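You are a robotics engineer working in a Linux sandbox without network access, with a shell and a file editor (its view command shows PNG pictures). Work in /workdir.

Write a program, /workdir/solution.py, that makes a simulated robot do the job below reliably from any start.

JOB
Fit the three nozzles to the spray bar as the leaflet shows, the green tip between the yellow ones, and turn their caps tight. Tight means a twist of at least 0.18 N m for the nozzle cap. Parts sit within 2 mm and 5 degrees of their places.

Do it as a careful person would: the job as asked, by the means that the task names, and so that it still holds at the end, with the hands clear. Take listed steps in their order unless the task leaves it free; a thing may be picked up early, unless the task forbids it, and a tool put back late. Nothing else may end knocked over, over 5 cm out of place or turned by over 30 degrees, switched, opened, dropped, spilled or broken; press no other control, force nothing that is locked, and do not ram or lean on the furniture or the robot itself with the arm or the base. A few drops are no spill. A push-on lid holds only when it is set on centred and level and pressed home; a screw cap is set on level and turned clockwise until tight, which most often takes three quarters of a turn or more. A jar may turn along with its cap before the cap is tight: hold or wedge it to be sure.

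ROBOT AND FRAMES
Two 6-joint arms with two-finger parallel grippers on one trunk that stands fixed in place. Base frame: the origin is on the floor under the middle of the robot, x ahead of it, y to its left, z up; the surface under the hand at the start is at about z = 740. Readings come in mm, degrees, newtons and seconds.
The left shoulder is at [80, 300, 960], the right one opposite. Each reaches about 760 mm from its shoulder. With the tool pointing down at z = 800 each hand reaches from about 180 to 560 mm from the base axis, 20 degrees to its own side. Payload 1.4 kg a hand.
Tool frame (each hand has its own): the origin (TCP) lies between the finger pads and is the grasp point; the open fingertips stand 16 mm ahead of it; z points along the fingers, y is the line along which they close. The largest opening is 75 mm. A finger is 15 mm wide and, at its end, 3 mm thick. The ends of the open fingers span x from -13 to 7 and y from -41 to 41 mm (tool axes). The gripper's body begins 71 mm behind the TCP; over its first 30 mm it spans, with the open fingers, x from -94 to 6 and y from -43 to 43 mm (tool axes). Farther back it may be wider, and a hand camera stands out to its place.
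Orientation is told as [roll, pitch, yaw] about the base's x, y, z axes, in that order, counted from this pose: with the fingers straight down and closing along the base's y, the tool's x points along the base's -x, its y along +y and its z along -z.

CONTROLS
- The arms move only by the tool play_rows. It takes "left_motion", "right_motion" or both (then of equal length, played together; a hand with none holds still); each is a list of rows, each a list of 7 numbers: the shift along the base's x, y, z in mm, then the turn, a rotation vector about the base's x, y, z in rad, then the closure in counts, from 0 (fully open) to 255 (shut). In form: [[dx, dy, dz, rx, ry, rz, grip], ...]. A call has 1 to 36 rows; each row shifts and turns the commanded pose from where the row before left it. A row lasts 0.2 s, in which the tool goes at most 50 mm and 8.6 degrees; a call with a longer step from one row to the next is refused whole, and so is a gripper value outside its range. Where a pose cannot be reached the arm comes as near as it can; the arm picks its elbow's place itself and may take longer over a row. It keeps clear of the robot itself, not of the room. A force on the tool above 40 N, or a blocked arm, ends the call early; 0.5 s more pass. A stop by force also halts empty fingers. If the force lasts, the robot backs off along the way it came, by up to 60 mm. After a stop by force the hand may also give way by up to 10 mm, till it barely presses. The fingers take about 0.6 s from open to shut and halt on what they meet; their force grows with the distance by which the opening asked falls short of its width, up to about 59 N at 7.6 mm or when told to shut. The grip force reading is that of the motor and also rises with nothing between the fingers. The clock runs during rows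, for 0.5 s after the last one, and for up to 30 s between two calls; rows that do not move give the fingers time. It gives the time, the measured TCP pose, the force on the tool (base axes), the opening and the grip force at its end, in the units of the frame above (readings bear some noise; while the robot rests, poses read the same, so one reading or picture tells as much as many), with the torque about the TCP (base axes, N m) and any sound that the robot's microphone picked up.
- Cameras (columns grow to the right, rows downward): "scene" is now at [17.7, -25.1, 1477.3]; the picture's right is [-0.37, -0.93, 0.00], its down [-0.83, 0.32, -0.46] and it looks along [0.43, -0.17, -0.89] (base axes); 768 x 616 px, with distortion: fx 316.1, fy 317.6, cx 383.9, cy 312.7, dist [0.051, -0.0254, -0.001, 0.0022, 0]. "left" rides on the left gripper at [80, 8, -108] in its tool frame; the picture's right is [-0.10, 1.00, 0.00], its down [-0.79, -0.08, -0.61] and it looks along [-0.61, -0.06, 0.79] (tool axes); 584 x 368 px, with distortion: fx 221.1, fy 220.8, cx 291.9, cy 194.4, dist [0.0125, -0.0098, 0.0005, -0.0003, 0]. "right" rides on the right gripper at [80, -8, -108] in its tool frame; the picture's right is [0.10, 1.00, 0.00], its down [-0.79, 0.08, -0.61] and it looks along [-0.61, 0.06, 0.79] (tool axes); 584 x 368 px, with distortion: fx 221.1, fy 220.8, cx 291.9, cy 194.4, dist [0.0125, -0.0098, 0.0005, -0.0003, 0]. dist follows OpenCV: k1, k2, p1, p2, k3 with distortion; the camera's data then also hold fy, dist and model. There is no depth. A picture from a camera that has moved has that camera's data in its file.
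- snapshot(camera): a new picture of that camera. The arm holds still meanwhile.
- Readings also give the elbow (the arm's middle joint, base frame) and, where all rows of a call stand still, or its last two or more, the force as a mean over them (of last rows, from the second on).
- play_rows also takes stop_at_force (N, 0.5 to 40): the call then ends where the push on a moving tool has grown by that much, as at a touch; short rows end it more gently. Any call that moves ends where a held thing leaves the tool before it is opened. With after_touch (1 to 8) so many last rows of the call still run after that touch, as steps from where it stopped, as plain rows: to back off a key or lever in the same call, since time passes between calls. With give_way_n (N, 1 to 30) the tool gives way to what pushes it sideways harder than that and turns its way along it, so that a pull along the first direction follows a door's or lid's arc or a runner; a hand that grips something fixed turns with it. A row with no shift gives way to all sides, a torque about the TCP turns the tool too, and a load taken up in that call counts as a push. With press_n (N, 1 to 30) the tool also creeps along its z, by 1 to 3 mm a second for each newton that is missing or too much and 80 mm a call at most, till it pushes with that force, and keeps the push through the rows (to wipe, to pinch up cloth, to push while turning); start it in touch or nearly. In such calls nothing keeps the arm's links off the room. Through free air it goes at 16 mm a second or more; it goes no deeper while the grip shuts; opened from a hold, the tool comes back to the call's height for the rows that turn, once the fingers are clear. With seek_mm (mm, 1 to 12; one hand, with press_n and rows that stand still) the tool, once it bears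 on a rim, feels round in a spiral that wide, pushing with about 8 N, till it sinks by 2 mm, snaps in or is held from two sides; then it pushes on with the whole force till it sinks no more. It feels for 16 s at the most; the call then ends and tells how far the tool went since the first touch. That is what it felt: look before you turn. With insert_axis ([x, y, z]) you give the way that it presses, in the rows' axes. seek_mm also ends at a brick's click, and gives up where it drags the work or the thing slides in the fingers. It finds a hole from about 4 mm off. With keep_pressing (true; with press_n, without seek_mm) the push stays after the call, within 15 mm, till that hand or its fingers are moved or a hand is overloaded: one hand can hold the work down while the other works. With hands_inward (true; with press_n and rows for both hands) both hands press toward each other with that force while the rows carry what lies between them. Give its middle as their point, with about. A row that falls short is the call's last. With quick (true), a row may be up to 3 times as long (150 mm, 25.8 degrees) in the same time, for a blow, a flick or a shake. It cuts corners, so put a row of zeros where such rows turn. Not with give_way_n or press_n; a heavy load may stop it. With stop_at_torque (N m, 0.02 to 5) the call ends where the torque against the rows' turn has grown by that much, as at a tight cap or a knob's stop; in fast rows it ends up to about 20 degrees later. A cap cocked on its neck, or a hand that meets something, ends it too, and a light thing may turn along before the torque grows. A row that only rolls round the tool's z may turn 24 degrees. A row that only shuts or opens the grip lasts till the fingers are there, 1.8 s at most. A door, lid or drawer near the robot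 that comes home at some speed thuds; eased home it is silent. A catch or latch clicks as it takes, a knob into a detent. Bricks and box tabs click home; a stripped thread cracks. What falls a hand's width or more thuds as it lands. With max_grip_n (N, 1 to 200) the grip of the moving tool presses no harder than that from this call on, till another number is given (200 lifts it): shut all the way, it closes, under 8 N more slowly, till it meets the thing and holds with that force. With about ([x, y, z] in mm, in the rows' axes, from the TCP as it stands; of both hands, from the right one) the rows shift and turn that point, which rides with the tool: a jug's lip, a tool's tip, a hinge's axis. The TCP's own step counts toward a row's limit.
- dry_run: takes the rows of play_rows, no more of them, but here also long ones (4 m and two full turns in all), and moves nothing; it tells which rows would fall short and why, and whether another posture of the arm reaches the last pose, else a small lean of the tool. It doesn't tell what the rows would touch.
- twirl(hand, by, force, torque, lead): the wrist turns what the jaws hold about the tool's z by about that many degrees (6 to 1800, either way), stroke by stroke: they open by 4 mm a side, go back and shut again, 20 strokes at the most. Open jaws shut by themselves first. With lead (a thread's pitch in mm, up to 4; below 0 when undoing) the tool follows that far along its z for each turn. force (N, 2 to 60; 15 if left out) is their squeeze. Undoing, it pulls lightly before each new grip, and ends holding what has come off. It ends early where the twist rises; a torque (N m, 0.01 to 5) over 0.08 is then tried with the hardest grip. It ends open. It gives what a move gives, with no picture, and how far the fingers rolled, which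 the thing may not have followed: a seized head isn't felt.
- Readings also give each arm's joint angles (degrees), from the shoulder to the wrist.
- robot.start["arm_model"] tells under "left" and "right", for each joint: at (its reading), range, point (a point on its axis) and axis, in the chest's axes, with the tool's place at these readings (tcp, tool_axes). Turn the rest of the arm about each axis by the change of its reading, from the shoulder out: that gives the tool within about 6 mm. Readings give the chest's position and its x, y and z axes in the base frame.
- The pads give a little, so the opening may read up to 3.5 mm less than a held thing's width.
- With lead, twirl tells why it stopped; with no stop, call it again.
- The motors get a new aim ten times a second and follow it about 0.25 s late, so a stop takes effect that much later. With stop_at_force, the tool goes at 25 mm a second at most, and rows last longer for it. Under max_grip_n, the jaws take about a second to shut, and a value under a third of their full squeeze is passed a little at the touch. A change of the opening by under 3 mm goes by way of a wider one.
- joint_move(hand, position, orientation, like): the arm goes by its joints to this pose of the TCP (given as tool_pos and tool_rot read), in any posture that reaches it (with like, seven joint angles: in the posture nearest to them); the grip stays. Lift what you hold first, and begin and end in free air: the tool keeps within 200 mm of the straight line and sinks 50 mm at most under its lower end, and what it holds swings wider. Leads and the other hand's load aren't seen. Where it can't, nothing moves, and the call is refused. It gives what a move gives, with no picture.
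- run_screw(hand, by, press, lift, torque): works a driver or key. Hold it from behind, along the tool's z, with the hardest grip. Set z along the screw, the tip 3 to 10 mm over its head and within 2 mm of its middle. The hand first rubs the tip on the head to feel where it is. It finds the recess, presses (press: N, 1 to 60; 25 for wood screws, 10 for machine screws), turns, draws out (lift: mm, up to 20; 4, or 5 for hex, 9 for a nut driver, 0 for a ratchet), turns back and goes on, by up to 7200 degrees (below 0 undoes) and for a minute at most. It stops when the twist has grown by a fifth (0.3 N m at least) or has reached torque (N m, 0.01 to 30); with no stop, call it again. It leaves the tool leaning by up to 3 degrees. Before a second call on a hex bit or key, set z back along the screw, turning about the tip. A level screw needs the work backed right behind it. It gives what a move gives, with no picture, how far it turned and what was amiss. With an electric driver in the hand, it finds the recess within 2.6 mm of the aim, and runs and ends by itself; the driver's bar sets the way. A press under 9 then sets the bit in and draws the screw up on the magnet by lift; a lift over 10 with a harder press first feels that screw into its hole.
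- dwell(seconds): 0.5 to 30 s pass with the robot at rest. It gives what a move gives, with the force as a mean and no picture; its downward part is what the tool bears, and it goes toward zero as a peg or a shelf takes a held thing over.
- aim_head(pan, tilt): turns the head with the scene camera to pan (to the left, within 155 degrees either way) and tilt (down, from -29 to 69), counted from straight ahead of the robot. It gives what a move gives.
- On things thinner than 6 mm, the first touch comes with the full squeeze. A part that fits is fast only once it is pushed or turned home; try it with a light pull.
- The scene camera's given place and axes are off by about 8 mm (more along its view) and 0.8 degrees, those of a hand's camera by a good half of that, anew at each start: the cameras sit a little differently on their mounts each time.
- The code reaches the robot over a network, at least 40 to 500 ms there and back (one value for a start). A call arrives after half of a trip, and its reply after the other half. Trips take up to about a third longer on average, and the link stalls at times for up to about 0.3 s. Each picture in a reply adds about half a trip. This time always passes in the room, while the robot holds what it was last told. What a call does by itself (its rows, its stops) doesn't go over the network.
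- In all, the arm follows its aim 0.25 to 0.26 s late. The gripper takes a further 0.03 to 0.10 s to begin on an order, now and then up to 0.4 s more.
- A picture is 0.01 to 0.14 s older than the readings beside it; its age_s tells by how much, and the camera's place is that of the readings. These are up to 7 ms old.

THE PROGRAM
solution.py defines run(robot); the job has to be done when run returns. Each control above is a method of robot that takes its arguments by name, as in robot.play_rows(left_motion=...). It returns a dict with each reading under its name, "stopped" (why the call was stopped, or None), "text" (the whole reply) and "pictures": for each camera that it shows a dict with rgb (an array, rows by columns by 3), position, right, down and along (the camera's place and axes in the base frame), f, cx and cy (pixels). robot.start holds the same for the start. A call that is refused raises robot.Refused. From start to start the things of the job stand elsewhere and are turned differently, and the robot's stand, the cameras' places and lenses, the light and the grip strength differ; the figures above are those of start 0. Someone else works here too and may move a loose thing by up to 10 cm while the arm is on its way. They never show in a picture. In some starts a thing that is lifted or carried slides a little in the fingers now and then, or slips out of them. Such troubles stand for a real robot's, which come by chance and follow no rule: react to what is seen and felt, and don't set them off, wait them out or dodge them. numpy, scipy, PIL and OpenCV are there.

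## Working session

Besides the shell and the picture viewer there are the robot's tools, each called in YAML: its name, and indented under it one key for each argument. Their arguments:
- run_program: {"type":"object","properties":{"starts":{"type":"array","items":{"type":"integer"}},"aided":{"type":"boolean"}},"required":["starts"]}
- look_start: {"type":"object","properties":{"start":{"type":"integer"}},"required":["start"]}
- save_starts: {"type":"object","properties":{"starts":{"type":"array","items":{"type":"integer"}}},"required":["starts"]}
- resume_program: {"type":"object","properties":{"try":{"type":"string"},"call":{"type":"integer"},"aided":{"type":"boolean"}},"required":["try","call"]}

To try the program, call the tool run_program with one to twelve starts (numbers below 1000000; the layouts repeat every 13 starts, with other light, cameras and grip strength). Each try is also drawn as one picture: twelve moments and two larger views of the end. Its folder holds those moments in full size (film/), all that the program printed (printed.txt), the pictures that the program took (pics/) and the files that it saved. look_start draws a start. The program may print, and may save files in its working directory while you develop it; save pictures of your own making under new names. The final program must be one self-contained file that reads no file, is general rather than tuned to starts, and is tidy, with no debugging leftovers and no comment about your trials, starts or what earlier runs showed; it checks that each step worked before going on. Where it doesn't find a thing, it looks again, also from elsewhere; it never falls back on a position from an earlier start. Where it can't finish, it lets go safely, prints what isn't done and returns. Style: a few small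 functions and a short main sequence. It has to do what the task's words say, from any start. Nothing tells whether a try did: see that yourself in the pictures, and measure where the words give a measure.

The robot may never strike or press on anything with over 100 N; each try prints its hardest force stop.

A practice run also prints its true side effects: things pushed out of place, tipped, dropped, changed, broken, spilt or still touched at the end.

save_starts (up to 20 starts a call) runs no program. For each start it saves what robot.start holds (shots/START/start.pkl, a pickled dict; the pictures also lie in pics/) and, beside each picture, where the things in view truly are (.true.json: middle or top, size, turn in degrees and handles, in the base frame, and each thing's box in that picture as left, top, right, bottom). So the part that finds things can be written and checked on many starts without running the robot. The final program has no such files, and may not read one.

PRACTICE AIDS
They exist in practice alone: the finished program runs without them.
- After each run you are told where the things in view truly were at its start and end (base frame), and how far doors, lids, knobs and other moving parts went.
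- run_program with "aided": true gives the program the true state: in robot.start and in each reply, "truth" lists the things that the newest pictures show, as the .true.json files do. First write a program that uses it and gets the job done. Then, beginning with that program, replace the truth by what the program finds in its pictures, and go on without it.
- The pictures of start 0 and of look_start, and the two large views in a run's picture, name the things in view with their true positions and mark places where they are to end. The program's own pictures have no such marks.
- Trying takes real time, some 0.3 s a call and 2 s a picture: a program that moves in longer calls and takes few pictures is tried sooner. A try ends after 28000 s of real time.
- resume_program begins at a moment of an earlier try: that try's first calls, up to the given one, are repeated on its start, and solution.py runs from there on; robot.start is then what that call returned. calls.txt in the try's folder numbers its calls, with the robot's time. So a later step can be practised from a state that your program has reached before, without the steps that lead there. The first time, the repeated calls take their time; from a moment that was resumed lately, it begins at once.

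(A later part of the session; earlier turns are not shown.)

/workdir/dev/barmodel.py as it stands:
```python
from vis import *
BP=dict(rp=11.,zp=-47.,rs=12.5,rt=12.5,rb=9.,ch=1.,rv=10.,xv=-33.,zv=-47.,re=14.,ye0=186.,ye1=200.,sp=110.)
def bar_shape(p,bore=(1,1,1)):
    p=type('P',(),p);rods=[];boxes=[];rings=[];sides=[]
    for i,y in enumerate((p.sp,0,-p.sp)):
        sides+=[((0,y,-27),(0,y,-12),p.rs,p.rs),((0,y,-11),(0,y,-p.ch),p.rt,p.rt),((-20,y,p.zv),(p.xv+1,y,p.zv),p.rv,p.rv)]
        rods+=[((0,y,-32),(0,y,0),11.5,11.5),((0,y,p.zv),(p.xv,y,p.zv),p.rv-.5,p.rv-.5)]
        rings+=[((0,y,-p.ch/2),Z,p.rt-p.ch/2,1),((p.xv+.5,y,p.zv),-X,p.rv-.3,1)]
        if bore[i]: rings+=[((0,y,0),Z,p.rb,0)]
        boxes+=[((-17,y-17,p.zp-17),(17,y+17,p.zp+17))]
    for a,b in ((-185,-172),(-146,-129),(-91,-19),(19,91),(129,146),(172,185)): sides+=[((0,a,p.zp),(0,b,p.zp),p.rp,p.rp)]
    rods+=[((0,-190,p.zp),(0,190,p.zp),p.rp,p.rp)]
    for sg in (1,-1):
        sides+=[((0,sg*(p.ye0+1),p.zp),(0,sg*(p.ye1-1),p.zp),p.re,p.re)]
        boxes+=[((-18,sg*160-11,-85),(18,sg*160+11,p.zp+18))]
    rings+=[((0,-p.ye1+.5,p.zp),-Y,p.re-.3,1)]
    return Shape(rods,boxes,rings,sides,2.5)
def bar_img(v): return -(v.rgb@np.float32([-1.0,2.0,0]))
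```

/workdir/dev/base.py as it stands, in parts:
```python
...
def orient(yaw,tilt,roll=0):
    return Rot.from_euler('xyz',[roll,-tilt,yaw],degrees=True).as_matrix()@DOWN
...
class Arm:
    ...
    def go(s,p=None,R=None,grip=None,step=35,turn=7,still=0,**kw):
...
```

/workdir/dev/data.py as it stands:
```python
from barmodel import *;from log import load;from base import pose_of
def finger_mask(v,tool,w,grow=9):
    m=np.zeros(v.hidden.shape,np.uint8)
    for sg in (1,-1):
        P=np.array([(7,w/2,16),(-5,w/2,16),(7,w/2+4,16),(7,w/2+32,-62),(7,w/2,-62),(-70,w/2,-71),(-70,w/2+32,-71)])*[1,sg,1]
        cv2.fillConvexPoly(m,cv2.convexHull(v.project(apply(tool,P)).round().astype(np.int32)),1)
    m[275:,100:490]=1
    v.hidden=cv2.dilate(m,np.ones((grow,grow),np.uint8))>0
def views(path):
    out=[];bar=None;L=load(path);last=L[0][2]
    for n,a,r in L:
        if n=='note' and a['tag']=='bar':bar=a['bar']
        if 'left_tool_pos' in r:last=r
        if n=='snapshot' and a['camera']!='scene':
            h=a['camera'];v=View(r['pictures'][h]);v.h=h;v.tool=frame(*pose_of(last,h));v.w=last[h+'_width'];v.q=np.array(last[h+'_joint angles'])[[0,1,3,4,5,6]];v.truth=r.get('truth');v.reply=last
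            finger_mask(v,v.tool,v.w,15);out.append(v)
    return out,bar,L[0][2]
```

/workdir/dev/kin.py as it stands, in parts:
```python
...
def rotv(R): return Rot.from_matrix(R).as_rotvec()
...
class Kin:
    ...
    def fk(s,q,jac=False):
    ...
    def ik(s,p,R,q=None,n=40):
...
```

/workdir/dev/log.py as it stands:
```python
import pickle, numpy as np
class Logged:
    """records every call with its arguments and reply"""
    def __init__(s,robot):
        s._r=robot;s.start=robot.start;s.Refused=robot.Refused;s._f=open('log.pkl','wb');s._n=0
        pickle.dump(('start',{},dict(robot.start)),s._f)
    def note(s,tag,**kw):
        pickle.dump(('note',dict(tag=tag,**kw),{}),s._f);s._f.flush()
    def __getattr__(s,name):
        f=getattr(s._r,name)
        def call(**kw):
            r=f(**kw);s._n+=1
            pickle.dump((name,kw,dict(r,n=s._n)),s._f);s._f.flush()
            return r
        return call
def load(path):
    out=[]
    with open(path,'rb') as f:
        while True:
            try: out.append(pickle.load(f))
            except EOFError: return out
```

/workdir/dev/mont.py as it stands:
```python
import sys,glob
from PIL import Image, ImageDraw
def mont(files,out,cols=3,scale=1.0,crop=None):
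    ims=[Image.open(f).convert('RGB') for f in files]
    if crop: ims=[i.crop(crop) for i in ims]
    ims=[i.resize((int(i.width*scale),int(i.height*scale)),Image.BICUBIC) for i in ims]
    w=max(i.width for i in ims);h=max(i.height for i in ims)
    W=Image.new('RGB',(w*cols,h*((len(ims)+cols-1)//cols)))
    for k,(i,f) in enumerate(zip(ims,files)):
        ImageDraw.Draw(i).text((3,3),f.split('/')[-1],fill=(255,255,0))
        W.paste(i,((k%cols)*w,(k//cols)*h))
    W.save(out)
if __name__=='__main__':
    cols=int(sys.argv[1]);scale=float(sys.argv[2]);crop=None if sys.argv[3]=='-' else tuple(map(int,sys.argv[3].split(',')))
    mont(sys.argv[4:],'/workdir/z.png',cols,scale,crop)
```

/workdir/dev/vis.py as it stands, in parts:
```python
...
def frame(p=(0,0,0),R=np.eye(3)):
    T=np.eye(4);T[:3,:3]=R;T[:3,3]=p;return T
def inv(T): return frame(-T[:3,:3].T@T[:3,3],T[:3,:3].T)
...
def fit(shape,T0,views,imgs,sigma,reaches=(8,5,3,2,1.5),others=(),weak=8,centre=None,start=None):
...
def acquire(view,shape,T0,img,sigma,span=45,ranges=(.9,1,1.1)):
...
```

View /workdir/z.png

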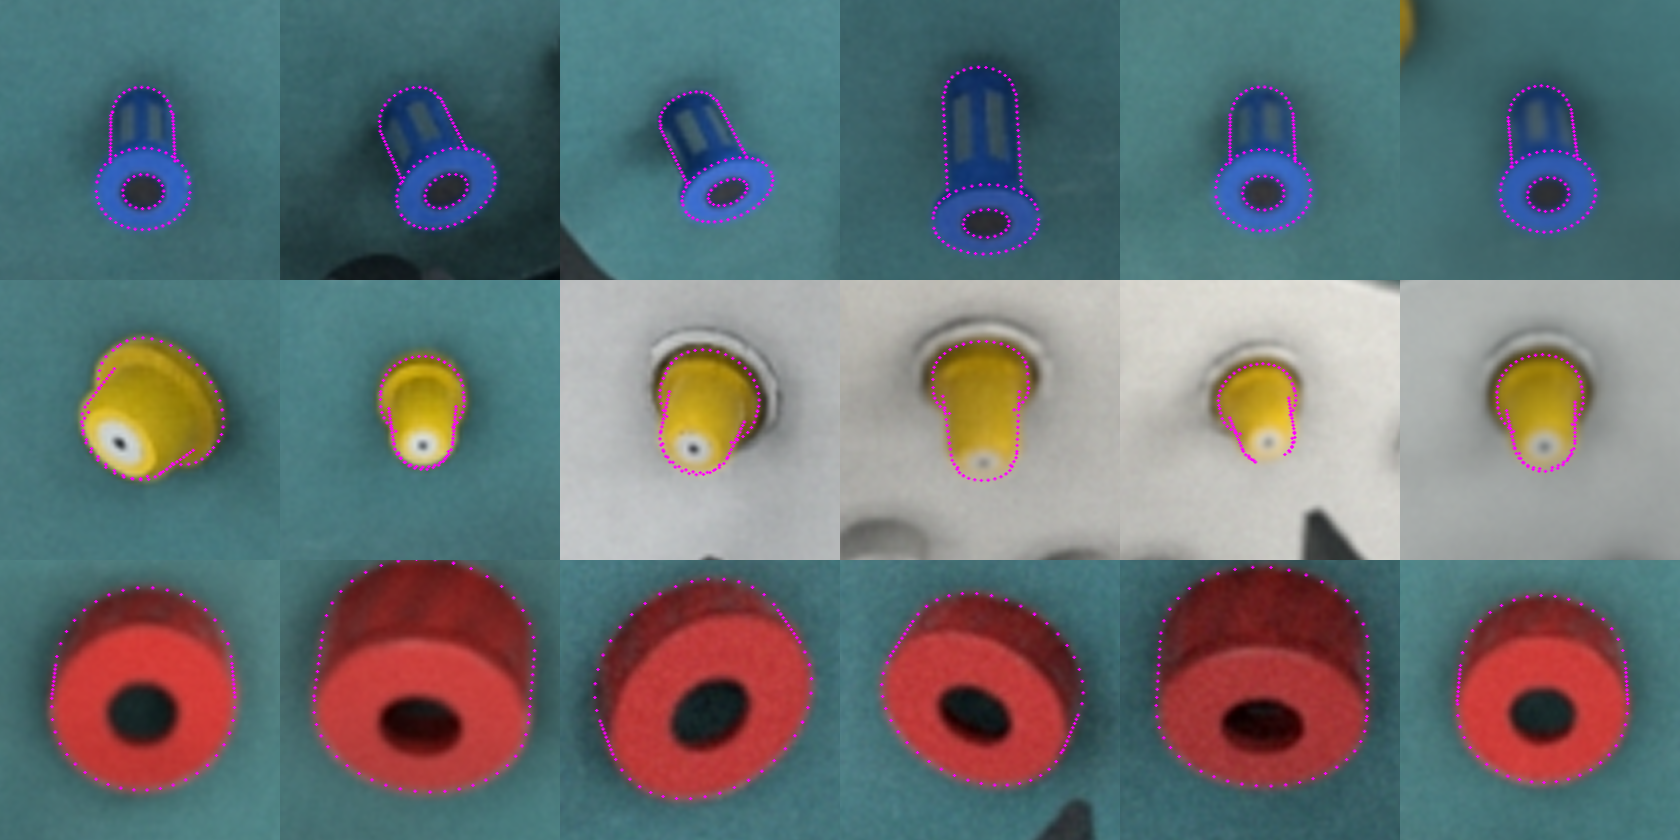

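```bash
cd /workdir; cat > solution.py <<'E'
import sys;sys.path.insert(0,'/workdir/dev')
from base import *
from kin import *
from log import Logged
def run(robot):
    robot=Logged(robot)
    L=Arm(robot,'left');Rr=Arm(robot,'right');k=Kin(robot.start,'left')
    def path(qs,still=0):
        rows=[]
        for q in qs:
            p,R=k.fk(q);rows.append(list(p-L.p)+list(rotv(R@L.R.T))+[0]);L.p,L.R=p,R
        L.last=robot.play_rows(left_motion=rows+[[0]*7]*still)
    y0=[t for t in robot.start['truth'] if 'holder' in t['name']][0]['centre'][1]
    by=0 if abs(y0-357)<2 else -50
    Rr.go([250,-480,990],orient(0,0))
    L.go([480,by+120,930],orient(-20,20))
    P0=np.array([535,by+60,875.]);R0=orient(-26,35)
    L.go(P0,R0);robot.note('bar',bar=np.array([540,by,828.]))
    q0,_=k.ik(P0,R0);Jm=k.fk(q0,True)[2]
    # joint step that lowers the tip straight down while every joint slides
    D=np.array([1.0,2.6,1.2,0,0,1.5]);D[[3,4]]=np.linalg.solve(Jm[:2][:,[3,4]],-Jm[:2]@D);print(D,Jm@D)
    rng=np.random.default_rng(0)
    for mode in ('fast','mid','slow','ease','dither'):
        for i in range(10):
            t=P0+rng.uniform(-3,3,3);q,_=k.ik(t,R0,q0)
            if mode=='dither':
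                d=np.array([.3,.9,.35,.5,.5,.45])
                path([q+d*a for a in (2.5,2.5,-2,-2,1.7,1.7,-1.45,-1.45,1.25,1.25,-1.1,-1.1,1,1,-.9,-.9,0)])
            else:
                ts=dict(fast=[0],mid=[.67,.33,0],slow=np.linspace(1,0,9)[1:],ease=[.6,.3,.12,.03,0])[mode]
                path([q-D,q-D]+[q-D*a for a in ts])
            robot.note('trial',mode=mode,t=t,q=q)
            robot.snapshot(camera='left')
    robot.note('views')
    L.go([380,80,860],orient(0,0),grip=200)
    Rr.go([350,-250,950],orient(40,30))
    Rr.go([370,-10,915],orient(85,50),still=1);robot.snapshot(camera='right');robot.snapshot(camera='left')
    L.go([380,60,860],orient(0,35),still=1);robot.snapshot(camera='right');robot.snapshot(camera='left')
    L.go([400,20,850],orient(0,35),still=1);robot.snapshot(camera='right');robot.snapshot(camera='left')
    L.go([480,80,860],orient(0,35),still=1);robot.snapshot(camera='right');robot.snapshot(camera='left')
E
```

```text
(no output)
```

run_program:
  starts: [10,7]
  aided: true

```text
start 10: the program crashed; ended at 89 s after 84 calls; force stops 0; side effects: none; picture: runs/006_start10/film.png
truly, at the start (base frame, mm): blue strainer middle [437.0, 244.0, 753.0], turned 50.0 degrees; yellow nozzle tip middle [493.0, 358.0, 757.0], turned -92.0 degrees; blue strainer middle [468.0, 72.0, 753.0], turned 12.0 degrees; green nozzle tip middle [519.0, 463.0, 747.0], turned -36.0 degrees; blue strainer middle [501.0, 130.0, 753.0], turned 17.0 degrees; yellow nozzle tip middle [375.0, 170.0, 749.0], turned 60.0 degrees; nozzle cap middle [417.0, -171.0, 748.0], turned 51.0 degrees; nozzle cap middle [465.0, -353.0, 748.0], turned 67.0 degrees; nozzle cap middle [637.0, -306.0, 748.0], turned 26.0 degrees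; nozzle parts holder middle [525.0, 357.0, 749.0], turned -92.0 degrees
truly, at the end (base frame, mm): blue strainer middle [437.0, 244.0, 753.0], turned 50.0 degrees; yellow nozzle tip middle [493.0, 358.0, 757.0], turned -92.0 degrees; blue strainer middle [468.0, 72.0, 753.0], turned 12.0 degrees; blue strainer middle [501.0, 130.0, 753.0], turned 17.0 degrees; yellow nozzle tip middle [375.0, 170.0, 749.0], turned 60.0 degrees; nozzle cap middle [417.0, -171.0, 748.0], turned 51.0 degrees; nozzle cap middle [465.0, -353.0, 748.0], turned 67.0 degrees; nozzle cap middle [637.0, -306.0, 748.0], turned 26.0 degrees; spray bar leaflet middle [717.0, -19.0, 873.0], turned -101.0 degrees; nozzle parts holder middle [525.0, 357.0, 749.0], turned -92.0 degrees
[ 1.          2.6         1.2        -2.55973247  3.59709959  1.5       ] [ 0.00000000e+00 -1.77635684e-15 -2.58754989e+01  4.21607300e-02
  2.62070591e-03  3.99984410e-02]
Traceback (most recent call last):
  File "solution.py", line 28, in run
    path([q+d*a for a in (2.5,2.5,-2,-2,1.7,1.7,-1.45,-1.45,1.25,1.25,-1.1,-1.1,1,1,-.9,-.9,0)])
    ~~~~^^^^^^^^^^^^^^^^^^^^^^^^^^^^^^^^^^^^^^^^^^^^^^^^^^^^^^^^^^^^^^^^^^^^^^^^^^^^^^^^^^^^^^^^
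  File "solution.py", line 12, in path
    L.last=robot.play_rows(left_motion=rows+[[0]*7]*still)
           ~~~~~~~~~~~~~~~^^^^^^^^^^^^^^^^^^^^^^^^^^^^^^^^
  File "/workdir/dev/log.py", line 12, in call
    r=f(**kw);s._n+=1
Refused: row 3 steps farther than a row can; nothing moved

start 7: the program crashed; ended at 105 s after 84 calls; force stops 0; side effects: none; picture: runs/006_start7/film.png
truly, at the start (base frame, mm): blue strainer middle [383.0, 17.0, 753.0], turned 43.0 degrees; yellow nozzle tip middle [535.0, 341.0, 757.0], turned -108.0 degrees; blue strainer middle [311.0, 232.0, 753.0], turned 171.0 degrees; green nozzle tip middle [340.0, 363.0, 749.0], turned -122.0 degrees; blue strainer middle [480.0, -111.0, 753.0], turned -86.0 degrees; yellow nozzle tip middle [520.0, 294.0, 757.0], turned -108.0 degrees; nozzle cap middle [471.0, -285.0, 748.0], turned -101.0 degrees; nozzle cap middle [558.0, -468.0, 748.0], turned -99.0 degrees; nozzle cap middle [436.0, -378.0, 748.0], turned -116.0 degrees; nozzle parts holder middle [566.0, 331.0, 749.0], turned -108.0 degrees
truly, at the end (base frame, mm): blue strainer middle [383.0, 17.0, 753.0], turned 43.0 degrees; yellow nozzle tip middle [535.0, 341.0, 757.0], turned -108.0 degrees; blue strainer middle [311.0, 232.0, 753.0], turned 171.0 degrees; blue strainer middle [480.0, -111.0, 753.0], turned -86.0 degrees; yellow nozzle tip middle [520.0, 294.0, 757.0], turned -108.0 degrees; nozzle cap middle [471.0, -285.0, 748.0], turned -101.0 degrees; nozzle cap middle [558.0, -468.0, 748.0], turned -99.0 degrees; nozzle cap middle [436.0, -378.0, 748.0], turned -116.0 degrees; spray bar leaflet middle [745.0, -68.0, 873.0], turned -89.0 degrees; nozzle parts holder middle [566.0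, 331.0, 749.0], turned -108.0 degrees
[ 1.          2.6         1.2        -2.45987005  3.74073128  1.5       ] [-2.66453526e-15  0.00000000e+00 -2.69617278e+01  4.43296132e-02
 -2.00482885e-03  4.13030153e-02]
Traceback (most recent call last):
  File "solution.py", line 28, in run
    path([q+d*a for a in (2.5,2.5,-2,-2,1.7,1.7,-1.45,-1.45,1.25,1.25,-1.1,-1.1,1,1,-.9,-.9,0)])
    ~~~~^^^^^^^^^^^^^^^^^^^^^^^^^^^^^^^^^^^^^^^^^^^^^^^^^^^^^^^^^^^^^^^^^^^^^^^^^^^^^^^^^^^^^^^^
  File "solution.py", line 12, in path
    L.last=robot.play_rows(left_motion=rows+[[0]*7]*still)
           ~~~~~~~~~~~~~~~^^^^^^^^^^^^^^^^^^^^^^^^^^^^^^^^
  File "/workdir/dev/log.py", line 12, in call
    r=f(**kw);s._n+=1
Refused: row 3 steps farther than a row can; nothing moved
```

```bash
cd /workdir/dev; python3 - <<'E'
import re
s=open('barmodel.py').read()
s=re.sub(r'BP=dict.*',"BP=dict(rp=11.5,zp=-49.,rs=12.27,rt=12.53,rb=8.76,ch=.58,rv=10.54,xv=-30.17,zv=-49.45,re=13.97,ye0=200.,ye1=214.4,sp=110.)",s)
s=s.replace("((-185,-172),(-146,-129),(-91,-19),(19,91),(129,146),(172,185))","((-198,-182),(-155,-129),(-91,-19),(19,91),(129,155),(182,198))").replace('sg*160','sg*168')
open('barmodel.py','w').write(s)
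E
cat > an9.py <<'E'
from data import *;from kin import Kin
import glob
np.set_printoptions(precision=2,suppress=True,linewidth=220)
S=bar_shape(BP)
for d in sorted(glob.glob('../runs/006_start*')):
    V,bar,s=views(d+'/log.pkl');N=[a for n,a,r in load(d+'/log.pkl') if n=='note' and a['tag']=='trial']
    M=inv(V[0].tool)@V[0].T;T0=acquire(V[0],S,frame(bar),bar_img(V[0]),[20,20,15,.08,.08,.08],60)[0];E={};sc=[]
    for v,a in zip(V,N):
        T,H,c,n=fit(S,T0,[v],[bar_img(v)],[10,10,10,.05,.05,.05]);sc.append(c)
        true=T0@inv(T)@v.T@inv(M)
        E.setdefault(a['mode'],[]).append(np.r_[true[:3,3]-a['t'],v.tool[:3,3]-a['t'],true[:3,3]-v.tool[:3,3],v.q-a['q']])
    print(d,np.min(sc))
    for m,e in E.items(): e=np.array(e);print(m,'true',e[:,:3].mean(0),e[:,:3].std(0),'read',e[:,3:6].std(0),'true-read',e[:,6:9].std(0),'q',e[:,9:].mean(0),e[:,9:].std(0))
E
python3 an9.py; cd ..; python3 dev/mont.py 2 2 100,0,500,280 $(ls runs/006_start7/pics/*right.png | tail -4)
```

```text
../runs/006_start10 0.7897046804428101
fast true [ 2.32 -0.39 10.92] [1.04 1.17 1.44] read [0.92 1.   1.53] true-read [0.19 0.37 0.63] q [-0.19 -1.13 -0.3   0.28 -0.32 -0.29] [0.07 0.18 0.18 0.3  0.14 0.06]
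mid true [ 2.13 -0.14  9.98] [0.73 0.66 1.25] read [0.8  0.63 0.99] true-read [0.14 0.2  0.54] q [-0.19 -0.97 -0.52  0.57 -0.4  -0.26] [0.07 0.11 0.12 0.26 0.1  0.13]
slow true [1.34 0.34 7.28] [0.47 0.56 1.2 ] read [0.41 0.51 1.26] true-read [0.19 0.34 0.26] q [-0.18 -0.74 -0.38  0.55 -0.33 -0.24] [0.05 0.14 0.11 0.2  0.12 0.14]
ease true [1.19 0.22 7.82] [0.76 0.67 1.19] read [0.72 0.64 1.26] true-read [0.22 0.22 0.34] q [-0.17 -0.87 -0.23  0.38 -0.33 -0.19] [0.04 0.13 0.19 0.13 0.15 0.1 ]
../runs/006_start7 0.7750759720802307
fast true [ 2.06 -0.03 10.91] [1.67 1.43 1.89] read [1.74 1.26 2.11] true-read [0.34 0.31 0.84] q [-0.26 -1.03 -0.44  0.43 -0.49 -0.28] [0.12 0.25 0.4  0.21 0.12 0.06]
mid true [2.32 0.83 9.16] [0.9  0.7  1.91] read [0.82 0.71 1.98] true-read [0.33 0.28 0.59] q [-0.3  -0.84 -0.45  0.47 -0.48 -0.35] [0.08 0.16 0.35 0.32 0.16 0.07]
slow true [0.88 1.25 7.53] [0.88 0.52 1.26] read [0.86 0.57 1.19] true-read [0.22 0.31 0.33] q [-0.27 -0.81 -0.23  0.48 -0.44 -0.38] [0.07 0.14 0.17 0.24 0.18 0.14]
ease true [1.05 1.96 7.19] [0.73 0.94 1.06] read [0.66 0.75 1.1 ] true-read [0.26 0.26 0.41] q [-0.28 -0.76 -0.24  0.58 -0.27 -0.42] [0.08 0.13 0.24 0.2  0.13 0.1 ]
```

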